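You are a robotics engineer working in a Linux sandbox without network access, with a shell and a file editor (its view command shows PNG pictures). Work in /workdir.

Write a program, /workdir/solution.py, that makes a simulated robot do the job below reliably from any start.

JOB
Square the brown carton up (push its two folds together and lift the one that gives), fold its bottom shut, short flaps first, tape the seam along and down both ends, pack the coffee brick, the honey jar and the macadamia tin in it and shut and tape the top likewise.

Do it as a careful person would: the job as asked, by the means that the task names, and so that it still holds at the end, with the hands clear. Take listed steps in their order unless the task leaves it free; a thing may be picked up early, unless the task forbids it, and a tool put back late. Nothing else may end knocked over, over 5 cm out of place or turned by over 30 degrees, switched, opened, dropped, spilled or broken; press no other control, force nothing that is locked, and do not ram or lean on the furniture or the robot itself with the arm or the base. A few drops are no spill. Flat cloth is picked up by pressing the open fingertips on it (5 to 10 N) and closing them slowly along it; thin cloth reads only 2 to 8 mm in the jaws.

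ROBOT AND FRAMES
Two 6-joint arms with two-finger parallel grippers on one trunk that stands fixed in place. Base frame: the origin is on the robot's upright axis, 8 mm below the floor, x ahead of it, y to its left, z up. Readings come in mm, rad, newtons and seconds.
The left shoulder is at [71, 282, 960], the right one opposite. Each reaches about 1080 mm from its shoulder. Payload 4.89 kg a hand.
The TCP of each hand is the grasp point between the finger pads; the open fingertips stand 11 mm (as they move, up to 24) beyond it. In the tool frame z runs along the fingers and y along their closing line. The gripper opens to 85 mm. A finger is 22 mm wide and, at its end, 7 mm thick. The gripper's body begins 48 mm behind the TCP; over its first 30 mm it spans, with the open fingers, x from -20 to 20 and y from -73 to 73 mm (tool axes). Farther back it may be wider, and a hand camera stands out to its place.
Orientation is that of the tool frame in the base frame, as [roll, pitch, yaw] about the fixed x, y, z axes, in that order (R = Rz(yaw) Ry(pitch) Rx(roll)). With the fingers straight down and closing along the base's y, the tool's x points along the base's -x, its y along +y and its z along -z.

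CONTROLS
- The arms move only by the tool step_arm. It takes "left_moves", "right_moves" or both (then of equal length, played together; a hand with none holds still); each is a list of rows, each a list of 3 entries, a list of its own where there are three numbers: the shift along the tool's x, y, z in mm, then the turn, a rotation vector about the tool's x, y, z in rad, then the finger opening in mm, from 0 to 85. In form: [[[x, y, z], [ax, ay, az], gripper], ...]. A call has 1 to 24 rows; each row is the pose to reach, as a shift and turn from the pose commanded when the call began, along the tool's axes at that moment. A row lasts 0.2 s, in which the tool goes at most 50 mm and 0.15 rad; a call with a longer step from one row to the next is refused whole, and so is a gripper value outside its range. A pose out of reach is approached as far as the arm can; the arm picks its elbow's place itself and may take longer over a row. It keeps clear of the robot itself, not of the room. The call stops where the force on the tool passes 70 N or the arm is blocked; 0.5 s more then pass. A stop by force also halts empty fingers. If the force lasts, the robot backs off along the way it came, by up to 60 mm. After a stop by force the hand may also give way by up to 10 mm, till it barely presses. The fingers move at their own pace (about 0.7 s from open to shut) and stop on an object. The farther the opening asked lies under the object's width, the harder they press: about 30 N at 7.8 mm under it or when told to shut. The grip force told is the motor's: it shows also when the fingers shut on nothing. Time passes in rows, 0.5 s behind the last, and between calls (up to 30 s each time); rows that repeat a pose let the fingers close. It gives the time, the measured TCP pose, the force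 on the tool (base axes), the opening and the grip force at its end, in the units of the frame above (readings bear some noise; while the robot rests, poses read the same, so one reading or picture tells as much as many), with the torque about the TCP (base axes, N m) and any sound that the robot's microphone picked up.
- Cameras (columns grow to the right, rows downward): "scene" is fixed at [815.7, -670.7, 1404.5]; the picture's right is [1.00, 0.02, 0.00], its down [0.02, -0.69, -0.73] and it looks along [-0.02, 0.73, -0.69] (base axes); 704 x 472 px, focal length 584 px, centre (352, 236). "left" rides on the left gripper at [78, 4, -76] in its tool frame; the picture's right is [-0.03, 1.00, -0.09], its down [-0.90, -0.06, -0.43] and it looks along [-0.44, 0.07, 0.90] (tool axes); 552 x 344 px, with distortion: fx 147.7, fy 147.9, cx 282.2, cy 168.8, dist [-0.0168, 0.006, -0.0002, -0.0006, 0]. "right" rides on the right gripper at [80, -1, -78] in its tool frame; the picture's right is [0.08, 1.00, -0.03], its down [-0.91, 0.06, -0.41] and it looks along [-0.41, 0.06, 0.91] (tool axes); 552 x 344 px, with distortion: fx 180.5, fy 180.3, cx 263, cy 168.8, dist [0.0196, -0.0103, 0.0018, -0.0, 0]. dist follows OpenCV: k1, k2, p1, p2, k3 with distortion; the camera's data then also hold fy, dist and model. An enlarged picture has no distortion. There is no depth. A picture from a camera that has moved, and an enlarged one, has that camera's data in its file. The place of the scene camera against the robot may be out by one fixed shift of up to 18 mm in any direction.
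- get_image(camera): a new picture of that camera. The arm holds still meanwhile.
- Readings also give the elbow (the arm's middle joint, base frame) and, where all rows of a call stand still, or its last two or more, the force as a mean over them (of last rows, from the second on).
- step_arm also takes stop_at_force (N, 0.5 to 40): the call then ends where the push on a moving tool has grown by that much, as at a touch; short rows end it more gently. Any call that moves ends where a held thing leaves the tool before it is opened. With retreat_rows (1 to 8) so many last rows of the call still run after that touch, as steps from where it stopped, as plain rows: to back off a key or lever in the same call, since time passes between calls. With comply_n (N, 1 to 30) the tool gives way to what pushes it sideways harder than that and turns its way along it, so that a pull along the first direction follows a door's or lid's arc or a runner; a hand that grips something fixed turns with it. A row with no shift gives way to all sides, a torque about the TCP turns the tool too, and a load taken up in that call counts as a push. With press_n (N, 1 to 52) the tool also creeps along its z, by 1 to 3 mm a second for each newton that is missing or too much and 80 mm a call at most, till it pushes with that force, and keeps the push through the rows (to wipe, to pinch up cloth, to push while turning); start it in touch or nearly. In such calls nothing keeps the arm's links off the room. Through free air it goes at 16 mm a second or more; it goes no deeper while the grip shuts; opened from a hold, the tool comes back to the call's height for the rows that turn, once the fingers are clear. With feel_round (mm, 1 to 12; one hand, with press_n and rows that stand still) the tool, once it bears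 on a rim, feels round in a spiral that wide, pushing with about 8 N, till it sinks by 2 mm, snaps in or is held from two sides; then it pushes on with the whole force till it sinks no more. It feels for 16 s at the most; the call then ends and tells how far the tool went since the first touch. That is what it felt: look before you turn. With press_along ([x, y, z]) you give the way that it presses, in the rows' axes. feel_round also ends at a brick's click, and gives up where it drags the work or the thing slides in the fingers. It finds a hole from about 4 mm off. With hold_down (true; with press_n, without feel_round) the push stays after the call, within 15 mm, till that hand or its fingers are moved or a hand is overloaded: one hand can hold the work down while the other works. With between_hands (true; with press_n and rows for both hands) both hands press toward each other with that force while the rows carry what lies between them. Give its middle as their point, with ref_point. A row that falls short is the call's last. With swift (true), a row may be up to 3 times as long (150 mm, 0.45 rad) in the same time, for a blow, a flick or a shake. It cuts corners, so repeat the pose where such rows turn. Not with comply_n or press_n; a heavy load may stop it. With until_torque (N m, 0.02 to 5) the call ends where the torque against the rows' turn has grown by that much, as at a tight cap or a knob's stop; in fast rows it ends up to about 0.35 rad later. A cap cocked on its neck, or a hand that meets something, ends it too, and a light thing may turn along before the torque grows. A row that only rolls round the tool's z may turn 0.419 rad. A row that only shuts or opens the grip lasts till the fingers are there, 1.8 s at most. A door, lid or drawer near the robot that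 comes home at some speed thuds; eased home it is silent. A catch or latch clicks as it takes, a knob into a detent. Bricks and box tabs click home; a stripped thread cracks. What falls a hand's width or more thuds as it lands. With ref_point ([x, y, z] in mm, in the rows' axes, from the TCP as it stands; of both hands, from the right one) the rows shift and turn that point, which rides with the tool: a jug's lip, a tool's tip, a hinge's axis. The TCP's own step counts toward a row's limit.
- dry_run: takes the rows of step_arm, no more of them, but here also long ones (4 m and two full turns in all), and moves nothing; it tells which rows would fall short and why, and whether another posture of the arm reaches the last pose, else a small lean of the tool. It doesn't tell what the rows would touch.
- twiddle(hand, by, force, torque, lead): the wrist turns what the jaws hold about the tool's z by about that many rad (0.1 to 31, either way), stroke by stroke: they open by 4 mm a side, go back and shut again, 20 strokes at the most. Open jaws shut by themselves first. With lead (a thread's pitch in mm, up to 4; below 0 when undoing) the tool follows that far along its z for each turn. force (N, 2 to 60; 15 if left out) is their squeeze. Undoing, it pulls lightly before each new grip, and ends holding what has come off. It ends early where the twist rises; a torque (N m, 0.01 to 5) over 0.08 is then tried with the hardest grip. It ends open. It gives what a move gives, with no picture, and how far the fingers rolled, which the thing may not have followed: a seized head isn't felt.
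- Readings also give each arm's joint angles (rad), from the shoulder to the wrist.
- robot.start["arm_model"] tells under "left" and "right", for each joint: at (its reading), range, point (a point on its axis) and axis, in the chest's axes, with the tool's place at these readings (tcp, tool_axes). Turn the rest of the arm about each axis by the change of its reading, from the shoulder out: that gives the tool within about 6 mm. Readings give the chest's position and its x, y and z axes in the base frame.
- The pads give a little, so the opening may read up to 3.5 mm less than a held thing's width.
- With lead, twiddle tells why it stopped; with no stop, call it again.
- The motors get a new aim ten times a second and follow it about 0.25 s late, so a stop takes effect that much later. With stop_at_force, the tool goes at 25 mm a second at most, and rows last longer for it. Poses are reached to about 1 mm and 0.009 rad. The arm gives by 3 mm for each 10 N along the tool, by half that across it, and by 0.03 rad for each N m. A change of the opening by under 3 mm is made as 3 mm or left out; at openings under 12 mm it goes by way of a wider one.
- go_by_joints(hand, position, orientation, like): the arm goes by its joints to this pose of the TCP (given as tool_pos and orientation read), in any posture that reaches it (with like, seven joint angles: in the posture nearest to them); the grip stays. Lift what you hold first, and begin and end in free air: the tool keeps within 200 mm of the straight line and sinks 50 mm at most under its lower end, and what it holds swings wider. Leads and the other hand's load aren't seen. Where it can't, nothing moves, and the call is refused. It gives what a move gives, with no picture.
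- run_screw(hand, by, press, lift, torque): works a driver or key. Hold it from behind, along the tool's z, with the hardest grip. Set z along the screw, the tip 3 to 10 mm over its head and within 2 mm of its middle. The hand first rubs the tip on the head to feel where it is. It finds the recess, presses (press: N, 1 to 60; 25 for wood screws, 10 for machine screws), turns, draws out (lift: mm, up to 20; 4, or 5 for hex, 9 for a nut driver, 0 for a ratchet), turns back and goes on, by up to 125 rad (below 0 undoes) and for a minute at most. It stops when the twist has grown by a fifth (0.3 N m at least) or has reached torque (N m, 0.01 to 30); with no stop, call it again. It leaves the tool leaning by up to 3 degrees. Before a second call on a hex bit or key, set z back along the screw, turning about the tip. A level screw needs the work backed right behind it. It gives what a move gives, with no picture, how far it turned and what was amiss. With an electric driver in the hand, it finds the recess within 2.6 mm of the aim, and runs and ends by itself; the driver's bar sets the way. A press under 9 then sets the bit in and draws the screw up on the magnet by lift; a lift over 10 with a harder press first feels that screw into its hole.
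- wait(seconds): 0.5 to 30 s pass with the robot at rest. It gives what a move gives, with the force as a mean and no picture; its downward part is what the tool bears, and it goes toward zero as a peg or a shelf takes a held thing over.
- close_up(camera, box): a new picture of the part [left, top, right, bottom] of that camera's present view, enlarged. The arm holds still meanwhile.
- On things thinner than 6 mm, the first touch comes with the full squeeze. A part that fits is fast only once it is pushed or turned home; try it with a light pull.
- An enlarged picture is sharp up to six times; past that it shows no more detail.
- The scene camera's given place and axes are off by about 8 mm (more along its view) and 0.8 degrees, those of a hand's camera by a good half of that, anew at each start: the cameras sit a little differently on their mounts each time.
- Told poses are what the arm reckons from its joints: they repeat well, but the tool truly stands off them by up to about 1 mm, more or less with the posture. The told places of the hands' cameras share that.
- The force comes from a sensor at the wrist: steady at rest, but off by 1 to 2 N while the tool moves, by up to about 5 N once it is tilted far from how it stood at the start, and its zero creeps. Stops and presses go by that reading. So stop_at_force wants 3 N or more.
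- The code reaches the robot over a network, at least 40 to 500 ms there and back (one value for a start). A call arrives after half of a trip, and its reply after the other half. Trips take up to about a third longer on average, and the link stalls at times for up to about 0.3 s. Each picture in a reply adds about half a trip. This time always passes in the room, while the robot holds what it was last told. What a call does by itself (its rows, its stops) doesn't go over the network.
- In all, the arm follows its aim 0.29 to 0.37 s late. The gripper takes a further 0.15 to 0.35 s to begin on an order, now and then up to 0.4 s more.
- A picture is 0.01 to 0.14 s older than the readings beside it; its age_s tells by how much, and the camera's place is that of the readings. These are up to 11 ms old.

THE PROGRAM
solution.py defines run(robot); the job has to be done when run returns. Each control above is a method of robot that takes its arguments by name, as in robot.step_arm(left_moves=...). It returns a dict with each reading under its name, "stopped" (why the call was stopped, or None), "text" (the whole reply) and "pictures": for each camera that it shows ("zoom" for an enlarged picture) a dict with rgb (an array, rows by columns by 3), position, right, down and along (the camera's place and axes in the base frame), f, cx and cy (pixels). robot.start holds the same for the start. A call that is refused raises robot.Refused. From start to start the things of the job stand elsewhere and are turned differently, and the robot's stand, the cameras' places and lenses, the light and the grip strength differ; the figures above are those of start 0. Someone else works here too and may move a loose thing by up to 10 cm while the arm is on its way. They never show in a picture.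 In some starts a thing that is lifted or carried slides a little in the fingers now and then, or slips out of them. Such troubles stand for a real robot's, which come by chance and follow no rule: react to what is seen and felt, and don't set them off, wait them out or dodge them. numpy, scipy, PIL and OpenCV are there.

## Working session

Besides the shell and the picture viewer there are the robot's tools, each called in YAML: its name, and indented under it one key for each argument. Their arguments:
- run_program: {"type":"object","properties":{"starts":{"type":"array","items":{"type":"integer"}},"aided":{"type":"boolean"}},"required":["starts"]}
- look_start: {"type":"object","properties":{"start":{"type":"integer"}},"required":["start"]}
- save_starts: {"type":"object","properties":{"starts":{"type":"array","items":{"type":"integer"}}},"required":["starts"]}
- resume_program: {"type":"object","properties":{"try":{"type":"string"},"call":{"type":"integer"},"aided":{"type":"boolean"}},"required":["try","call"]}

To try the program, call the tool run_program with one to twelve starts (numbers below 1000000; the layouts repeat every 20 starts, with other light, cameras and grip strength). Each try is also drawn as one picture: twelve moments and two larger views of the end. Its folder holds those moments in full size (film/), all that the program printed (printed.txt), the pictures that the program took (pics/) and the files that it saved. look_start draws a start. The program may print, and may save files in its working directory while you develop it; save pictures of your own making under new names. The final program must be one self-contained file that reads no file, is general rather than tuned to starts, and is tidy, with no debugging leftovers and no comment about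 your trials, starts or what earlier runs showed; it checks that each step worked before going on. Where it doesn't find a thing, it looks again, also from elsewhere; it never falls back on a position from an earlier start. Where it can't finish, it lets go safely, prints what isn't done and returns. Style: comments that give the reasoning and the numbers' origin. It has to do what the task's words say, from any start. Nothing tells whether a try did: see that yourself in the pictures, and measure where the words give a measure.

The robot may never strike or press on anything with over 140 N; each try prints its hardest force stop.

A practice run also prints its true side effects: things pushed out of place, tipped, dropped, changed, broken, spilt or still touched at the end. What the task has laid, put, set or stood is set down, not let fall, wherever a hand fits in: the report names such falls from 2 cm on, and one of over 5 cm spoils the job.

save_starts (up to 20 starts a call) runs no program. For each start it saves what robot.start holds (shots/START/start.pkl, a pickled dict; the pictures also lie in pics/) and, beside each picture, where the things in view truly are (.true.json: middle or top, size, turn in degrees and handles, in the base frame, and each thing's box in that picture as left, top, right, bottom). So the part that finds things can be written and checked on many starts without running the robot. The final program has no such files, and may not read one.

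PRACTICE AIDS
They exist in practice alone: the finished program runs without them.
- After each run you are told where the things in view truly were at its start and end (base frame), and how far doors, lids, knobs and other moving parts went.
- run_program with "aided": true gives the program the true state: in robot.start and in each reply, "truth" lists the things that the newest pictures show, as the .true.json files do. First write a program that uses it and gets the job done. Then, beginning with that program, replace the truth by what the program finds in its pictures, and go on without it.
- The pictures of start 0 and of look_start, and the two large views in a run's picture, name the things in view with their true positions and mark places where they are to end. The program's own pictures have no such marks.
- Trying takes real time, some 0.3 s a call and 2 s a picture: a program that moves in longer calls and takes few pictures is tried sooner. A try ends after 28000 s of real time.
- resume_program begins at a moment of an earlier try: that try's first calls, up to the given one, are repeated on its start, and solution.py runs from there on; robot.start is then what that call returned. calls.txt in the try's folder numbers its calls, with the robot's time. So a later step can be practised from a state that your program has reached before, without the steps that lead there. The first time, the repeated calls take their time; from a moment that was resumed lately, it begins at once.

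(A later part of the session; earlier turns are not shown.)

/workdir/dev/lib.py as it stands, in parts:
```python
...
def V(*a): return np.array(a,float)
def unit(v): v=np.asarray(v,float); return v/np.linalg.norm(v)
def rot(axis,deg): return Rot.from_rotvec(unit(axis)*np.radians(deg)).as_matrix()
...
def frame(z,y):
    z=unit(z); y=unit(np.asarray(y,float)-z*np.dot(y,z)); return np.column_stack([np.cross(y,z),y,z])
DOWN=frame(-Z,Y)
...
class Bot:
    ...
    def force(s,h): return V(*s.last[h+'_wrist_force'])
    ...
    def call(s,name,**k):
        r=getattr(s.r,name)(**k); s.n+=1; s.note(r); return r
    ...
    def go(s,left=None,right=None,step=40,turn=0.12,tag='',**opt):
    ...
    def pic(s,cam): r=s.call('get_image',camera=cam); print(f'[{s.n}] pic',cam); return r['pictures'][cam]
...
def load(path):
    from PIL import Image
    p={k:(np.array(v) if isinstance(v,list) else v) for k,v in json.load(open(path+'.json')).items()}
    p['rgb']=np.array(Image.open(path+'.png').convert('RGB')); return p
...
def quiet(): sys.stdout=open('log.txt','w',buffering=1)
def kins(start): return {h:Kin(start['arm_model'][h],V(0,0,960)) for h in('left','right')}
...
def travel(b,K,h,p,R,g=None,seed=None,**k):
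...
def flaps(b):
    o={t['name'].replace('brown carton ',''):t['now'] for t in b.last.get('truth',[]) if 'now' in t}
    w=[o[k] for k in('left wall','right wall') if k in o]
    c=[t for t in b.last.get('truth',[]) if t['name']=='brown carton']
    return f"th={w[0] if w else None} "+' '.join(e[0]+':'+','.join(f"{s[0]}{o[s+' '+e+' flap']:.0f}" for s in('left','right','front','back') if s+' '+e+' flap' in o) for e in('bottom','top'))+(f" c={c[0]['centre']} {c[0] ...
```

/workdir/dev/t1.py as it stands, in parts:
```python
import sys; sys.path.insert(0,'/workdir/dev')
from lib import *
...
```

View /workdir/view/a.png

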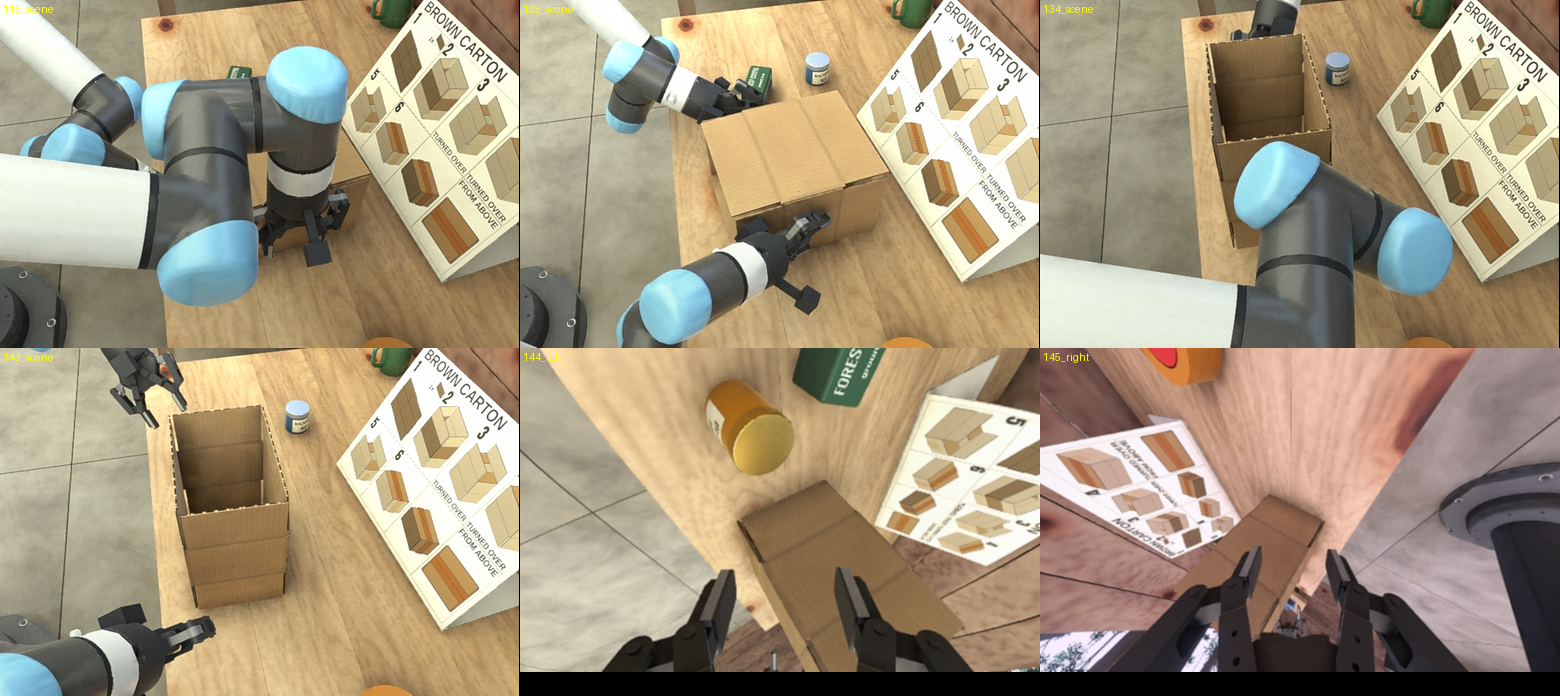

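```bash
cd /workdir
cat > solution.py <<'E'
import sys; sys.path.insert(0,'/workdir/dev')
from lib import *
def run(robot):
    quiet()
    b=Bot(robot); b.g={'left':60,'right':60}; zt=732; b.verbose=False
    def rep(s): print(s,b.last['time_s'],flaps(b),'FL',b.force('left'),'FR',b.force('right'))
    u=-Y; v=X; c=V(784,-160,zt)
    def push(h,t,r=55,up=0):
        s=1 if h=='left' else -1; n=s*u; R=rot(np.cross(n,Z),15)@frame(-Z,np.cross(n,Z)*-1)
        if R[:,0]@n>0: R=R@rot(Z,180)
        t=np.radians(t); p=c-107*n+174*Z+r*(np.sin(t)*n+np.cos(t)*Z)+2*(-np.cos(t)*n+np.sin(t)*Z)
        return p+up*Z-R@V(-11,0,24),R,0
    print(push('left',0))
    both=lambda f:dict(left=f('left'),right=f('right'))
    b.go(**both(lambda h:[push(h,-60,80,30),push(h,-20)])); b.pic('scene'); rep('ready')
    t0=-20
    for top in(20,45,90,110,130):
        for t in list(range(t0+15,top,15))+[top]:
            b.go(right=[push('right',(t0+t)/2),push('right',t)],step=15); rep(t); t0=t
        b.go(right=[push('right',t) for t in range(top,max(top-90,-20),-10)],step=15); t0=list(range(top,max(top-90,-20),-10))[-1]; rep('back %d'%t0)
        b.call('wait',seconds=3); rep('wait')
    b.go(left=[push('left',t) for t in range(-10,131,10)],step=15); rep('left 130')
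    b.call('wait',seconds=6); rep('wait')
    b.go(left=[push('left',t) for t in range(130,30,-10)],step=15); rep('left back')
    b.go(**both(lambda h:[push(h,0,55,80)])); rep('up')
    b.pic('scene'); rep('end')
E
```

```text
(no output)
```

resume_program:
  try: "017_start11"
  call: 116
  aided: true

```text
start 11: the program ran to its end; ended at 253 s after 45 calls; force stops 1, the hardest at 81 N; side effects: none; picture: runs/018_start11/film.png
truly, at the start (base frame, mm): brown carton middle [839.0, -120.0, 734.0], turned -87.0 degrees; coffee brick middle [837.0, 145.0, 757.0], turned 69.0 degrees; brown carton inside top [794.0, -122.0, 811.0], turned -87.0 degrees; honey jar middle [736.0, 98.0, 765.0], turned -69.0 degrees; macadamia tin middle [984.0, 182.0, 761.0], turned 29.0 degrees; brown carton back bottom flap middle [758.0, -274.0, 743.0], turned to 0.0 degrees (shut 90.0, open 0.0); brown carton right bottom flap middle [764.0, -304.0, 737.0], turned to -0.0 degrees (shut 90.0, open 0.0); brown carton back wall middle [847.0, -270.0, 743.0], turned to 178.0 degrees (shut 90.0, open 0.0); brown carton front bottom flap middle [750.0, -125.0, 734.0], turned to 0.0 degrees (shut 90.0, open 0.0); brown carton right wall middle [848.0, -300.0, 737.0], turned to 2.0 degrees (shut 90.0, open 0.0); brown carton left bottom flap middle [753.0, -94.0, 740.0], turned to 0.0 degrees (shut 90.0, open 0.0); brown carton left wall middle [837.0, -90.0, 740.0], turned to 2.0 degrees (shut 90.0, open 0.0); brown carton right top flap middle [933.0, -295.0, 737.0], turned to -0.0 degrees (shut 90.0, open 0.0); brown carton back top flap middle [936.0, -265.0, 743.0], turned to 0.0 degrees (shut 90.0, open 0.0)
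truly, at the end (base frame, mm): brown carton middle [698.0, -128.0, 859.0], turned -87.0 degrees; coffee brick middle [837.0, 145.0, 757.0], turned 69.0 degrees; honey jar middle [736.0, 98.0, 765.0], turned -69.0 degrees; macadamia tin middle [984.0, 182.0, 761.0], turned 29.0 degrees; brown carton right bottom flap middle [780.0, -233.0, 944.0], turned to 1.1 degrees (shut 90.0, open 0.0); brown carton left bottom flap middle [769.0, -55.0, 922.0], turned to 64.8 degrees (shut 90.0, open 0.0); brown carton back bottom flap middle [851.0, -126.0, 947.0], turned to 1.1 degrees (shut 90.0, open 0.0); brown carton front bottom flap middle [689.0, -128.0, 946.0], turned to -13.3 degrees (shut 90.0, open 0.0); brown carton left wall middle [769.0, -20.0, 859.0], turned to 87.4 degrees (shut 90.0, open 0.0); brown carton right wall middle [780.0, -234.0, 859.0], turned to 87.4 degrees (shut 90.0, open 0.0); brown carton back wall middle [851.0, -126.0, 859.0], turned to 92.6 degrees (shut 90.0, open 0.0); brown carton left top flap middle [769.0, -21.0, 774.0], turned to 1.0 degrees (shut 90.0, open 0.0); brown carton right top flap middle [780.0, -234.0, 774.0], turned to -1.0 degrees (shut 90.0, open 0.0); brown carton back top flap middle [849.0, -126.0, 770.0], turned to 3.5 degrees (shut 90.0, open 0.0); brown carton front top flap middle [697.0, -128.0, 770.0], turned to -0.4 degrees (shut 90.0, open 0.0); red tape gun middle [920.0, -537.0, 761.0], turned 17.0 degrees
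truly, parts that move: brown carton back bottom flap turns from 90 (shut) to 0 (open) degrees: 0 at the start, 0 to 3.4 on the way, 1.1 at the end; brown carton right bottom flap turns from 90 (shut) to 0 (open) degrees: -0 at the start, -1.1 to 2.3 on the way, 1.1 at the end; brown carton back wall turns from 90 (shut) to 0 (open) degrees: 178 at the start, 89 to 178 on the way, 92.6 at the end; brown carton front bottom flap turns from 90 (shut) to 0 (open) degrees: 0 at the start, -30 to 0 on the way, -13.3 at the end; brown carton right wall turns from 90 (shut) to 0 (open) degrees: 2 at the start, 2 to 91 on the way, 87.4 at the end; brown carton left bottom flap turns from 90 (shut) to 0 (open) degrees: 0 at the start, -0.6 to 71.2 on the way, 64.8 at the end; brown carton left wall turns from 90 (shut) to 0 (open) degrees: 2 at the start, 2 to 91 on the way, 87.4 at the end; brown carton right top flap turns from 90 (shut) to 0 (open) degrees: -0 at the start, -1.4 to -0 on the way, -1 at the end
```

```bash
cd /workdir && cat runs/018_start11/log.txt | cut -c1-170; tail -1 runs/018_start11/calls.txt
```

```text
(array([784. , -34.2, 981.3]), array([[ 0. ,  1. ,  0. ],
       [ 1. ,  0. , -0.3],
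       [-0.3,  0. , -1. ]]), 0)
[2] pic scene
ready 172.1 th=90.4 b:l-1,r-1,f-0,b3 t:l0,r-0,f1,b-0 c=[707.0, -160.0, 859.0] -90.0/90 FL [0.2 0.4 0. ] FR [ 1.6  0.1 -0.2]
-5 173.6 th=90.4 b:l-1,r-1,f-0,b3 t:l0,r-0,f1,b-0 c=[707.0, -160.0, 859.0] -90.0/90 FL [0.6 0.  0. ] FR [ 2.1  0.4 -0.7]
10 174.9 th=85.8 b:l-1,r0,f-0,b3 t:l0,r-0,f1,b-0 c=[707.0, -144.0, 859.0] -90.0/90 FL [-0.1  0.2  0.4] FR [ 1.4  1.3 -0.1]
20 176.1 th=85.0 b:l-0,r1,f-0,b3 t:l0,r-0,f1,b-0 c=[707.0, -135.0, 859.0] -90.0/90 FL [0.1 0.4 0.5] FR [ 1.1 -0.3  0. ]
back -10 177.8 th=85.0 b:l-0,r1,f-0,b3 t:l0,r-0,f1,b-0 c=[707.0, -135.0, 859.0] -90.0/90 FL [-0.1  0.3  0.1] FR [ 1.2  0.8 -0.3]
wait 181.4 th=85.0 b:l-0,r1,f-0,b3 t:l0,r-0,f1,b-0 c=[707.0, -135.0, 859.0] -90.0/90 FL [ 0.3 -0.1  0.1] FR [ 1.3  1.3 -0.4]
5 182.7 th=85.0 b:l-0,r1,f-0,b3 t:l0,r-0,f1,b-0 c=[707.0, -135.0, 859.0] -90.0/90 FL [0.1 0.1 0.3] FR [1.2 0.4 0.7]
20 183.9 th=85.0 b:l-0,r1,f-0,b3 t:l0,r-0,f1,b-0 c=[707.0, -135.0, 859.0] -90.0/90 FL [0.  0.2 0. ] FR [ 1.3  0.  -0.2]
35 185.2 th=84.0 b:l3,r2,f-0,b3 t:l0,r-0,f1,b0 c=[708.0, -127.0, 859.0] -90.0/90 FL [-0.9  7.9  0.1] FR [  1.5 -11.2   6.1]
45 186.4 th=84.4 b:l3,r2,f-0,b3 t:l0,r-0,f0,b0 c=[709.0, -124.0, 859.0] -90.0/90 FL [-0.3 15.4  0.7] FR [  1.6 -21.1  12.2]
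back -15 188.7 th=84.9 b:l2,r1,f-0,b3 t:l0,r-0,f1,b0 c=[708.0, -134.0, 859.0] -90.0/90 FL [0.4 0.8 0. ] FR [1.5 1.3 0.1]
wait 192.3 th=84.9 b:l2,r1,f-0,b3 t:l0,r-0,f1,b0 c=[708.0, -134.0, 859.0] -90.0/90 FL [0.7 0.2 0.1] FR [1.6 1.4 0. ]
0 193.6 th=84.9 b:l2,r1,f-0,b3 t:l0,r-0,f1,b0 c=[708.0, -134.0, 859.0] -90.0/90 FL [0.5 0.3 0.1] FR [ 1.1  0.5 -1. ]
15 194.8 th=84.9 b:l2,r1,f-0,b3 t:l0,r-0,f1,b0 c=[708.0, -134.0, 859.0] -90.0/90 FL [ 0.3  0.  -0.1] FR [ 1.3  1.3 -0.2]
30 196.1 th=84.4 b:l3,r2,f-0,b3 t:l0,r-0,f1,b0 c=[708.0, -130.0, 859.0] -90.0/90 FL [0.3 4.5 0.1] FR [ 1.1 -5.4  3.1]
45 197.3 th=85.5 b:l3,r2,f-0,b3 t:l0,r-0,f0,b0 c=[709.0, -126.0, 859.0] -90.0/90 FL [ 0.6 15.2  0.3] FR [  0.9 -20.9  12.7]
60 198.5 th=85.0 b:l3,r2,f-0,b3 t:l0,r-0,f-0,b1 c=[710.0, -122.0, 859.0] -90.0/90 FL [ 0.1 25.2  1.2] FR [  1.6 -33.6  19.6]
75 199.8 th=84.0 b:l3,r2,f-0,b3 t:l0,r-0,f-1,b2 c=[711.0, -118.0, 859.0] -89.0/90 FL [ 1.  32.7  0.6] FR [ -1.2 -41.8  25.8]
90 201.0 th=82.9 b:l3,r2,f-0,b3 t:l0,r-0,f-1,b2 c=[712.0, -115.0, 859.0] -89.0/90 FL [ 0.5 36.4  0.6] FR [ -0.2 -43.7  26.1]
back 10 203.7 th=81.8 b:l1,r2,f0,b3 t:l-0,r0,f-1,b1 c=[709.0, -140.0, 859.0] -87.0/90 FL [0.5 0.5 0.4] FR [ 1.7  1.7 -0.5]
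wait 207.3 th=81.8 b:l1,r2,f0,b3 t:l-0,r0,f-1,b1 c=[709.0, -140.0, 859.0] -87.0/90 FL [ 0.7  0.5 -0.1] FR [ 1.8  1.5 -0.5]
25 208.6 th=81.8 b:l2,r2,f0,b3 t:l-0,r0,f-1,b1 c=[709.0, -132.0, 859.0] -87.0/90 FL [-0.1  1.4  0.1] FR [ 1.5 -0.9  1.1]
40 209.8 th=78.0 b:l12,r2,f-0,b3 t:l-0,r0,f-1,b1 c=[711.0, -116.0, 859.0] -87.0/90 FL [ 0.1  3.8 -0.8] FR [ 1.8 -4.3  2.4]
55 211.1 th=74.6 b:l19,r2,f-3,b3 t:l-0,r0,f-1,b2 c=[713.0, -105.0, 859.0] -87.0/90 FL [ 0.2  6.4 -0.9] FR [ 1.6 -8.1  4.8]
70 212.3 th=74.0 b:l24,r2,f-5,b3 t:l-0,r0,f-1,b2 c=[715.0, -99.0, 859.0] -86.0/90 FL [ 0.2  7.  -0.4] FR [ 0.8 -8.5  5.1]
85 213.6 th=72.3 b:l27,r2,f-6,b3 t:l-0,r0,f-1,b2 c=[717.0, -94.0, 859.0] -85.0/90 FL [0.3 7.8 0. ] FR [ 0.9 -9.   6.4]
100 214.8 th=71.3 b:l28,r2,f-7,b3 t:l-0,r0,f-1,b3 c=[718.0, -93.0, 859.0] -85.0/90 FL [0.3 6.6 1.2] FR [ 0.6 -5.9  4.3]
110 216.1 th=71.3 b:l28,r2,f-7,b3 t:l-0,r0,f-1,b3 c=[718.0, -94.0, 859.0] -85.0/90 FL [0.  4.6 1.2] FR [ 1.3 -2.5  2.3]
back 30 218.7 th=77.9 b:l14,r1,f-2,b3 t:l-0,r0,f-0,b1 c=[713.0, -143.0, 876.0] -82.0/92 FL [0.4 0.7 0.9] FR [ 1.6  1.2 -0.6]
wait 222.4 th=77.9 b:l14,r1,f-2,b3 t:l-0,r0,f-0,b1 c=[713.0, -143.0, 876.0] -82.0/92 FL [1.2 0.8 0.9] FR [ 1.5  1.  -0.2]
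45 223.6 th=74.4 b:l18,r2,f-2,b3 t:l-0,r0,f-0,b1 c=[714.0, -125.0, 873.0] -82.0/92 FL [0.3 3.9 1.5] FR [ 1.7 -3.8  1.5]
60 224.9 th=71.5 b:l23,r2,f-5,b3 t:l-0,r0,f-0,b1 c=[716.0, -109.0, 867.0] -83.0/92 FL [0.5 6.1 1.1] FR [ 1.  -5.5 -0.8]
75 226.1 th=71.5 b:l26,r2,f-7,b3 t:l-0,r0,f-0,b1 c=[717.0, -98.0, 861.0] -83.0/90 FL [0.5 7.1 1.3] FR [ 1.6 -5.6 -1.8]
90 227.4 th=70.9 b:l28,r2,f-8,b3 t:l-0,r0,f-0,b2 c=[718.0, -95.0, 859.0] -83.0/90 FL [0.3 6.  0.7] FR [ 0.5 -4.8  3.9]
105 228.6 th=70.6 b:l27,r2,f-8,b3 t:l-0,r0,f-0,b2 c=[718.0, -96.0, 859.0] -82.0/90 FL [-0.1  4.5  1.1] FR [ 1.6 -2.6  2.1]
120 229.9 th=72.2 b:l26,r1,f-6,b3 t:l-0,r0,f-0,b2 c=[717.0, -101.0, 859.0] -82.0/90 FL [0.2 3.8 2.4] FR [1.8 0.3 0.8]
130 231.1 th=73.9 b:l23,r1,f-4,b3 t:l-0,r0,f-0,b1 c=[715.0, -107.0, 859.0] -82.0/90 FL [0.2 2.1 2. ] FR [ 1.5  1.4 -0.1]
back 50 233.8 th=76.4 b:l28,r1,f-5,b3 t:l-0,r0,f-0,b1 c=[715.0, -127.0, 881.0] -80.0/93 FL [0.  3.  0.1] FR [ 1.9 -1.1 -1.2]
wait 237.4 th=76.5 b:l26,r1,f-4,b3 t:l-0,r0,f-0,b1 c=[713.0, -127.0, 880.0] -80.0/94 FL [-0.2  2.4  0.2] FR [ 1.8 -0.7 -1.1]
left 130 240.8 th=78.5 b:l71,r1,f-30,b3 t:l4,r-1,f-1,b16 c=[712.0, -149.0, 877.0] -78.0/94 FL [0.7 4.2 5. ] FR [-0.9 -5.5  2.4]
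wait 247.5 th=79.6 b:l70,r1,f-26,b3 t:l1,r-1,f-1,b14 c=[712.0, -151.0, 877.0] -77.0/93 FL [-0.6  4.   3.2] FR [-0.1 -4.7  1.8]
left back 251.1 th=87.4 b:l65,r1,f-13,b1 t:l1,r-1,f-0,b4 c=[698.0, -128.0, 859.0] -87.0/90 FL [ 0.5 -0.1 -0.3] FR [ 0.7  0.3 -0.2]
up 252.6 th=87.4 b:l65,r1,f-13,b1 t:l1,r-1,f-0,b4 c=[698.0, -128.0, 859.0] -87.0/90 FL [-0.2  0.4 -0.2] FR [ 1.4  0.6 -0.2]
[45] pic scene
end 252.6 th=87.4 b:l65,r1,f-13,b1 t:l1,r-1,f-0,b4 c=[698.0, -128.0, 859.0] -87.0/90 FL [-0.2  0.4 -0.2] FR [ 1.4  0.6 -0.2]
161 252.7 s get_image
```

```bash
cd /workdir
cat > solution.py <<'E'
import sys; sys.path.insert(0,'/workdir/dev')
from lib import *
def run(robot):
    quiet()
    b=Bot(robot); b.g={'left':60,'right':60}; zt=732; b.verbose=False
    def rep(s): print(s,b.last['time_s'],flaps(b),'FL',b.force('left'),'FR',b.force('right'))
    u=-Y; v=X; c=V(784,-160,zt)
    def ori(h,lean):
        n=(1 if h=='left' else -1)*u; R=rot(np.cross(n,Z),lean)@frame(-Z,np.cross(n,Z)*-1)
        return R if R[:,0]@n<0 else R@rot(Z,180)
    def push(h,t,r=55,up=0):
        s=1 if h=='left' else -1; n=s*u; R=ori(h,15)
        t=np.radians(t); p=c-107*n+174*Z+r*(np.sin(t)*n+np.cos(t)*Z)+2*(-np.cos(t)*n+np.sin(t)*Z)
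        return p+up*Z-R@V(-11,0,24),R,0
    def lng(h,t,side,r=55,up=0):
        s=1 if h=='left' else -1; n=s*v; R=ori(h,25)
        t=np.radians(t); p=c-77*n+178*Z+r*(np.sin(t)*n+np.cos(t)*Z)+side*(2*(-np.cos(t)*n+np.sin(t)*Z)-7*n)-s*14*u
        return p+up*Z-R@V(0,0,24),R,0
    both=lambda f:dict(left=f('left'),right=f('right'))
    b.go(**both(lambda h:[push(h,-60,80,100),lng(h,20,-1,55,60),lng(h,20,-1)])); b.pic('scene'); rep('ready')
    t0=20
    for top in(-10,-20,-30,-45):
        b.go(**both(lambda h:[lng(h,t,-1) for t in range(t0,top-1,-5)]),step=15); rep(top)
        b.go(**both(lambda h:[lng(h,t,-1) for t in range(top,11,5)]),step=15); t0=10; rep('back')
    b.go(**both(lambda h:[lng(h,20,-1,55,50),push(h,-20,55,60),push(h,-20)])); b.pic('scene'); rep('short')
    t0=-20
    for top in(20,45,90,110,130):
        b.go(**both(lambda h:[push(h,t) for t in range(t0,top+1,5)]),step=15); rep(top)
        t0=max(top-70,-10)
        b.go(**both(lambda h:[push(h,t) for t in range(top,t0-1,-5)]),step=15); rep('back %d'%t0)
    b.call('wait',seconds=5); rep('wait')
    b.go(**both(lambda h:[push(h,20,55,80)])); rep('up')
    b.pic('scene'); rep('end')
E
```

```text
(no output)
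```

resume_program:
  try: "017_start11"
  call: 116
  aided: true

```text
start 11: the program ran to its end; ended at 241 s after 25 calls; force stops 0; side effects: none; picture: runs/019_start11/film.png
truly, at the start (base frame, mm): brown carton middle [839.0, -120.0, 734.0], turned -87.0 degrees; coffee brick middle [837.0, 145.0, 757.0], turned 69.0 degrees; brown carton inside top [794.0, -122.0, 811.0], turned -87.0 degrees; honey jar middle [736.0, 98.0, 765.0], turned -69.0 degrees; macadamia tin middle [984.0, 182.0, 761.0], turned 29.0 degrees; brown carton back bottom flap middle [758.0, -274.0, 743.0], turned to 0.0 degrees (shut 90.0, open 0.0); brown carton right bottom flap middle [764.0, -304.0, 737.0], turned to -0.0 degrees (shut 90.0, open 0.0); brown carton back wall middle [847.0, -270.0, 743.0], turned to 178.0 degrees (shut 90.0, open 0.0); brown carton front bottom flap middle [750.0, -125.0, 734.0], turned to 0.0 degrees (shut 90.0, open 0.0); brown carton right wall middle [848.0, -300.0, 737.0], turned to 2.0 degrees (shut 90.0, open 0.0); brown carton left bottom flap middle [753.0, -94.0, 740.0], turned to 0.0 degrees (shut 90.0, open 0.0); brown carton left wall middle [837.0, -90.0, 740.0], turned to 2.0 degrees (shut 90.0, open 0.0); brown carton right top flap middle [933.0, -295.0, 737.0], turned to -0.0 degrees (shut 90.0, open 0.0); brown carton back top flap middle [936.0, -265.0, 743.0], turned to 0.0 degrees (shut 90.0, open 0.0)
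truly, at the end (base frame, mm): brown carton middle [704.0, -166.0, 859.0], turned -50.0 degrees; coffee brick middle [837.0, 145.0, 757.0], turned 69.0 degrees; brown carton inside top [763.0, -117.0, 903.0], turned -50.0 degrees; honey jar middle [736.0, 98.0, 765.0], turned -69.0 degrees; macadamia tin middle [984.0, 182.0, 761.0], turned 29.0 degrees; brown carton right bottom flap middle [847.0, -239.0, 944.0], turned to 1.4 degrees (shut 90.0, open 0.0); brown carton left bottom flap middle [713.0, -75.0, 944.0], turned to 1.4 degrees (shut 90.0, open 0.0); brown carton back bottom flap middle [862.0, -144.0, 947.0], turned to -11.6 degrees (shut 90.0, open 0.0); brown carton front bottom flap middle [699.0, -170.0, 947.0], turned to -10.3 degrees (shut 90.0, open 0.0); brown carton right wall middle [848.0, -240.0, 859.0], turned to 55.9 degrees (shut 90.0, open 0.0); brown carton left wall middle [713.0, -74.0, 859.0], turned to 55.9 degrees (shut 90.0, open 0.0); brown carton back wall middle [856.0, -148.0, 859.0], turned to 124.1 degrees (shut 90.0, open 0.0); brown carton right top flap middle [848.0, -241.0, 774.0], turned to -1.4 degrees (shut 90.0, open 0.0); brown carton left top flap middle [713.0, -74.0, 774.0], turned to -0.0 degrees (shut 90.0, open 0.0); brown carton front top flap middle [705.0, -165.0, 770.0], turned to 1.2 degrees (shut 90.0, open 0.0); red tape gun middle [920.0, -537.0, 761.0], turned 17.0 degrees
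truly, parts that move: brown carton back bottom flap turns from 90 (shut) to 0 (open) degrees: 0 at the start, -30.4 to 3.4 on the way, -11.6 at the end; brown carton right bottom flap turns from 90 (shut) to 0 (open) degrees: -0 at the start, -1.1 to 4 on the way, 1.4 at the end; brown carton back wall turns from 90 (shut) to 0 (open) degrees: 178 at the start, 89.6 to 178 on the way, 124.1 at the end; brown carton front bottom flap turns from 90 (shut) to 0 (open) degrees: 0 at the start, -28.2 to 0 on the way, -10.3 at the end; brown carton right wall turns from 90 (shut) to 0 (open) degrees: 2 at the start, 2 to 90.4 on the way, 55.9 at the end; brown carton left bottom flap turns from 90 (shut) to 0 (open) degrees: 0 at the start, -0.6 to 4.3 on the way, 1.4 at the end; brown carton left wall turns from 90 (shut) to 0 (open) degrees: 2 at the start, 2 to 90.4 on the way, 55.9 at the end; brown carton right top flap turns from 90 (shut) to 0 (open) degrees: -0 at the start, -1.9 to -0 on the way, -1.4 at the end
```

```bash
cd /workdir && cat runs/019_start11/log.txt | cut -c1-170; tail -1 runs/019_start11/calls.txt
```

```text
[2] pic scene
ready 173.1 th=90.4 b:l-1,r-1,f-0,b3 t:l0,r-0,f1,b-0 c=[707.0, -160.0, 859.0] -90.0/90 FL [-0.2  0.3  0.4] FR [ 1.3  0.9 -0.9]
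-10 175.6 th=70.5 b:l-1,r-1,f-9,b-9 t:l0,r-0,f1,b-0 c=[708.0, -157.0, 859.0] -73.0/90 FL [ 4.7 -0.6 -0.3] FR [-2.5  1.7 -0.9]
back 177.5 th=70.7 b:l-1,r-1,f-1,b-1 t:l0,r-0,f1,b-0 c=[707.0, -159.0, 859.0] -71.0/90 FL [-0.3  0.5  0. ] FR [1.8 0.9 0.1]
-20 179.7 th=68.0 b:l-1,r-1,f-16,b-16 t:l0,r-0,f1,b-0 c=[707.0, -156.0, 859.0] -70.0/90 FL [ 6.4 -0.2  0.6] FR [-4.1  2.1  0.4]
back 182.0 th=68.7 b:l-1,r-1,f-3,b-3 t:l0,r-0,f1,b-0 c=[707.0, -161.0, 859.0] -67.0/90 FL [-0.2  0.3  0.7] FR [ 2.1  0.8 -0.6]
-30 184.6 th=67.2 b:l-1,r-1,f-20,b-22 t:l0,r-0,f1,b-0 c=[707.0, -160.0, 859.0] -67.0/90 FL [ 6.7 -0.6  2. ] FR [-5.4  1.5  0.7]
back 187.3 th=68.0 b:l-1,r-1,f-7,b-7 t:l0,r-0,f1,b0 c=[707.0, -166.0, 859.0] -63.0/90 FL [-0.3 -0.3  0. ] FR [1.8 0.5 0.1]
-45 190.5 th=67.3 b:l-1,r-1,f-28,b-30 t:l0,r-0,f1,b0 c=[706.0, -166.0, 859.0] -62.0/90 FL [ 6.2 -0.4  4. ] FR [-5.   2.5  3.7]
back 193.8 th=67.8 b:l-1,r-1,f-11,b-12 t:l0,r-0,f1,b0 c=[707.0, -175.0, 859.0] -58.0/90 FL [-0.2  0.   0.5] FR [ 2.   0.8 -0.7]
[12] pic scene
short 196.2 th=67.8 b:l-1,r-1,f-11,b-12 t:l0,r-0,f1,b0 c=[707.0, -175.0, 859.0] -58.0/90 FL [0.2 0.1 0.2] FR [1.9 0.7 0. ]
20 199.2 th=58.0 b:l3,r3,f-11,b-12 t:l0,r-0,f1,b0 c=[706.0, -162.0, 859.0] -57.0/90 FL [0.1 1.6 0.6] FR [ 1.3 -1.1  0.1]
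back -10 201.4 th=62.9 b:l2,r1,f-11,b-12 t:l0,r-0,f1,b0 c=[706.0, -169.0, 859.0] -58.0/90 FL [0.2 0.2 0.2] FR [ 1.   1.3 -0.1]
45 204.7 th=38.5 b:l4,r4,f-11,b-12 t:l0,r-0,f0,b0 c=[708.0, -139.0, 859.0] -55.0/90 FL [-0.1  2.5  0.9] FR [ 1.3 -1.5  1.9]
back -10 207.9 th=63.2 b:l1,r2,f-11,b-12 t:l0,r-0,f0,b0 c=[705.0, -173.0, 859.0] -56.0/90 FL [0.3 0.1 0.5] FR [1.4 1.4 0.2]
90 212.9 th=27.0 b:l1,r2,f-11,b-12 t:l0,r-0,f-0,b-0 c=[711.0, -138.0, 859.0] -44.0/90 FL [-1.1  3.2  3.8] FR [1.4 1.  2. ]
back 20 216.8 th=51.2 b:l1,r1,f-10,b-12 t:l-0,r0,f-0,b-0 c=[708.0, -159.0, 865.0] -43.0/87 FL [ 0.2 -0.5  0.2] FR [ 1.6  1.6 -0.2]
110 221.5 th=27.6 b:l1,r1,f-10,b-12 t:l-0,r0,f-1,b0 c=[711.0, -140.0, 859.0] -44.0/90 FL [-1.5 -0.7 29.2] FR [-1.7  5.8 36.3]
back 40 225.3 th=42.1 b:l1,r1,f-10,b-12 t:l-0,r0,f-0,b-0 c=[707.0, -160.0, 860.0] -45.0/91 FL [-0.1  0.5 -0.1] FR [ 1.8  0.9 -0.1]
130 230.0 th=32.6 b:l1,r1,f-12,b-12 t:l-0,r-2,f1,b4 c=[713.0, -146.0, 860.0] -43.0/91 FL [ 6.7 -1.6 56.9] FR [1.1 1.7 5.1]
back 60 233.8 th=33.9 b:l1,r1,f-10,b-12 t:l-0,r-1,f1,b-1 c=[708.0, -151.0, 884.0] -42.0/90 FL [ 0.2  0.7 -0.4] FR [ 1.7  0.5 -0.9]
wait 239.5 th=34.0 b:l1,r1,f-10,b-12 t:l-0,r-1,f1,b-1 c=[708.0, -151.0, 884.0] -42.0/90 FL [-0.1  0.8 -1.1] FR [ 1.7  0.4 -0.8]
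up 240.9 th=55.9 b:l1,r1,f-10,b-12 t:l-0,r-1,f1,b-1 c=[704.0, -166.0, 859.0] -50.0/90 FL [ 0.4  0.  -0.3] FR [ 0.8  1.1 -0.6]
[25] pic scene
end 240.9 th=55.9 b:l1,r1,f-10,b-12 t:l-0,r-1,f1,b-1 c=[704.0, -166.0, 859.0] -50.0/90 FL [ 0.4  0.  -0.3] FR [ 0.8  1.1 -0.6]
141 241.1 s get_image
```

```bash
cd /workdir
python3 - <<'E'
s=open('/workdir/solution.py').read()
s=s.replace("return p+up*Z-R@V(-11,0,24),R,0","return p+up*Z-R@V(-11,0,19),R,60").replace("-7*n)-s*14*u","-7*n)").replace("for top in(-10,-20,-30,-45):","for top in(-25,):")
s=s.replace("for top in(20,45,90,110,130):","for top in(20,60,90,105,120):").replace("t0=max(top-70,-10)","t0=max(top-40,-10)")
s=s.replace("""    b.go(**both(lambda h:[push(h,-60,80,100),lng""","""    b.go(**both(lambda h:[push(h,-60,80,100),lng""")
open('/workdir/solution.py','w').write(s)
E
```

```text
(no output)
```

resume_program:
  try: "017_start11"
  call: 116
  aided: true

```text
start 11: the program ran to its end; ended at 219 s after 19 calls; force stops 0; side effects: none; picture: runs/020_start11/film.png
truly, at the start (base frame, mm): brown carton middle [839.0, -120.0, 734.0], turned -87.0 degrees; coffee brick middle [837.0, 145.0, 757.0], turned 69.0 degrees; brown carton inside top [794.0, -122.0, 811.0], turned -87.0 degrees; honey jar middle [736.0, 98.0, 765.0], turned -69.0 degrees; macadamia tin middle [984.0, 182.0, 761.0], turned 29.0 degrees; brown carton back bottom flap middle [758.0, -274.0, 743.0], turned to 0.0 degrees (shut 90.0, open 0.0); brown carton right bottom flap middle [764.0, -304.0, 737.0], turned to -0.0 degrees (shut 90.0, open 0.0); brown carton back wall middle [847.0, -270.0, 743.0], turned to 178.0 degrees (shut 90.0, open 0.0); brown carton front bottom flap middle [750.0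, -125.0, 734.0], turned to 0.0 degrees (shut 90.0, open 0.0); brown carton right wall middle [848.0, -300.0, 737.0], turned to 2.0 degrees (shut 90.0, open 0.0); brown carton left bottom flap middle [753.0, -94.0, 740.0], turned to 0.0 degrees (shut 90.0, open 0.0); brown carton left wall middle [837.0, -90.0, 740.0], turned to 2.0 degrees (shut 90.0, open 0.0); brown carton right top flap middle [933.0, -295.0, 737.0], turned to -0.0 degrees (shut 90.0, open 0.0); brown carton back top flap middle [936.0, -265.0, 743.0], turned to 0.0 degrees (shut 90.0, open 0.0)
truly, at the end (base frame, mm): brown carton middle [708.0, -161.0, 859.0], turned -87.0 degrees; coffee brick middle [837.0, 145.0, 757.0], turned 69.0 degrees; brown carton inside top [785.0, -156.0, 903.0], turned -87.0 degrees; honey jar middle [736.0, 98.0, 765.0], turned -69.0 degrees; macadamia tin middle [984.0, 182.0, 761.0], turned 29.0 degrees; brown carton left bottom flap middle [780.0, -90.0, 917.0], turned to 73.0 degrees (shut 90.0, open 0.0); brown carton right bottom flap middle [791.0, -230.0, 916.0], turned to 73.2 degrees (shut 90.0, open 0.0); brown carton front bottom flap middle [702.0, -161.0, 947.0], turned to -9.0 degrees (shut 90.0, open 0.0); brown carton back bottom flap middle [868.0, -158.0, 947.0], turned to -9.4 degrees (shut 90.0, open 0.0); brown carton left wall middle [779.0, -53.0, 859.0], turned to 87.4 degrees (shut 90.0, open 0.0); brown carton right wall middle [791.0, -266.0, 859.0], turned to 87.4 degrees (shut 90.0, open 0.0); brown carton back wall middle [862.0, -158.0, 859.0], turned to 92.6 degrees (shut 90.0, open 0.0); brown carton left top flap middle [779.0, -53.0, 774.0], turned to 0.0 degrees (shut 90.0, open 0.0); brown carton right top flap middle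 [791.0, -266.0, 774.0], turned to -0.0 degrees (shut 90.0, open 0.0); brown carton front top flap middle [709.0, -161.0, 770.0], turned to 0.7 degrees (shut 90.0, open 0.0); brown carton back top flap middle [861.0, -158.0, 770.0], turned to 0.6 degrees (shut 90.0, open 0.0)
truly, parts that move: brown carton back bottom flap turns from 90 (shut) to 0 (open) degrees: 0 at the start, -24.2 to 3.4 on the way, -9.4 at the end; brown carton right bottom flap turns from 90 (shut) to 0 (open) degrees: -0 at the start, -1.1 to 138.4 on the way, 73.2 at the end; brown carton back wall turns from 90 (shut) to 0 (open) degrees: 178 at the start, 89.6 to 178 on the way, 92.6 at the end; brown carton front bottom flap turns from 90 (shut) to 0 (open) degrees: 0 at the start, -24.6 to 0 on the way, -9 at the end; brown carton right wall turns from 90 (shut) to 0 (open) degrees: 2 at the start, 2 to 90.4 on the way, 87.4 at the end; brown carton left bottom flap turns from 90 (shut) to 0 (open) degrees: 0 at the start, -0.6 to 137.7 on the way, 73 at the end; brown carton left wall turns from 90 (shut) to 0 (open) degrees: 2 at the start, 2 to 90.4 on the way, 87.4 at the end; brown carton right top flap turns from 90 (shut) to 0 (open) degrees: -0 at the start, -0 to -0 on the way, -0 at the end
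```

```bash
cd /workdir && r=$(ls -d runs/* | tail -1); echo $r; cat $r/log.txt | cut -c1-170; tail -1 $r/calls.txt
```

```text
runs/020_start11
[2] pic scene
ready 173.1 th=90.4 b:l-1,r-1,f-0,b3 t:l0,r-0,f1,b-0 c=[707.0, -160.0, 859.0] -90.0/90 FL [-0.1  0.1  0.3] FR [ 1.4  0.8 -0.7]
-25 176.2 th=77.4 b:l-1,r-1,f-25,b-24 t:l0,r-0,f1,b-0 c=[707.0, -154.0, 860.0] -81.0/90 FL [ 7.9 -0.8 -0.6] FR [-6.2  1.2 -0.8]
back 178.7 th=79.6 b:l-1,r-1,f-9,b-9 t:l0,r-0,f1,b-0 c=[707.0, -157.0, 859.0] -81.0/90 FL [0.1 0.  0. ] FR [2.4 0.7 0. ]
[6] pic scene
short 181.1 th=79.6 b:l-1,r-1,f-9,b-9 t:l0,r-0,f1,b-0 c=[707.0, -157.0, 859.0] -81.0/90 FL [-0.2  0.3  0.4] FR [ 1.   0.9 -0.5]
20 184.0 th=80.8 b:l17,r16,f-9,b-9 t:l0,r-0,f1,b0 c=[707.0, -160.0, 859.0] -81.0/90 FL [-0.1  4.8  2.1] FR [ 2.  -4.   1.1]
back -10 186.3 th=80.8 b:l4,r4,f-9,b-9 t:l0,r-0,f1,b0 c=[707.0, -160.0, 859.0] -81.0/90 FL [ 0.  -0.5  0.2] FR [1.4 1.2 0.1]
60 190.1 th=80.7 b:l55,r54,f-10,b-10 t:l0,r-0,f1,b0 c=[707.0, -160.0, 859.0] -81.0/90 FL [0.9 2.5 6.5] FR [ 1.4 -1.3  6.1]
back 20 192.8 th=80.7 b:l26,r26,f-9,b-9 t:l0,r-0,f1,b0 c=[706.0, -160.0, 859.0] -81.0/90 FL [ 0.1 -0.7  0.7] FR [ 1.1  1.  -1. ]
90 197.5 th=81.6 b:l72,r73,f-22,b-23 t:l0,r-0,f-0,b2 c=[708.0, -161.0, 859.0] -81.0/90 FL [ 1.4  6.5 21.7] FR [ 0.  -5.2 24.9]
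back 50 199.5 th=83.5 b:l64,r65,f-9,b-10 t:l0,r-0,f1,b1 c=[707.0, -163.0, 859.0] -81.0/90 FL [-0.5  0.7  2.2] FR [0.7 0.7 1.4]
105 203.4 th=85.6 b:l79,r79,f-14,b-15 t:l0,r-0,f-2,b4 c=[711.0, -161.0, 859.0] -85.0/90 FL [ 3.5 -1.3 37.1] FR [-1.   4.6 39.3]
back 65 205.8 th=86.4 b:l67,r67,f-9,b-9 t:l0,r-0,f1,b0 c=[708.0, -162.0, 859.0] -85.0/90 FL [-0.5  0.5  1.3] FR [1.7 0.9 0.9]
120 209.0 th=87.6 b:l138,r138,f-9,b-10 t:l0,r-0,f1,b1 c=[709.0, -163.0, 859.0] -86.0/90 FL [ 0.9 -1.4  4.8] FR [1.3 2.4 5.1]
back 80 211.7 th=87.4 b:l82,r83,f-9,b-10 t:l0,r-0,f1,b1 c=[708.0, -161.0, 859.0] -87.0/90 FL [0.3 0.  1. ] FR [ 1.1  0.6 -0.9]
wait 217.3 th=87.4 b:l82,r82,f-9,b-9 t:l0,r-0,f1,b1 c=[708.0, -161.0, 859.0] -87.0/90 FL [0.4 0.2 0.9] FR [ 1.2  0.7 -0.5]
up 219.0 th=87.4 b:l73,r73,f-9,b-9 t:l0,r-0,f1,b1 c=[708.0, -161.0, 859.0] -87.0/90 FL [ 0.   0.5 -0.2] FR [ 1.7  1.4 -0.2]
[19] pic scene
end 219.0 th=87.4 b:l73,r73,f-9,b-9 t:l0,r-0,f1,b1 c=[708.0, -161.0, 859.0] -87.0/90 FL [ 0.   0.5 -0.2] FR [ 1.7  1.4 -0.2]
135 219.2 s get_image
```

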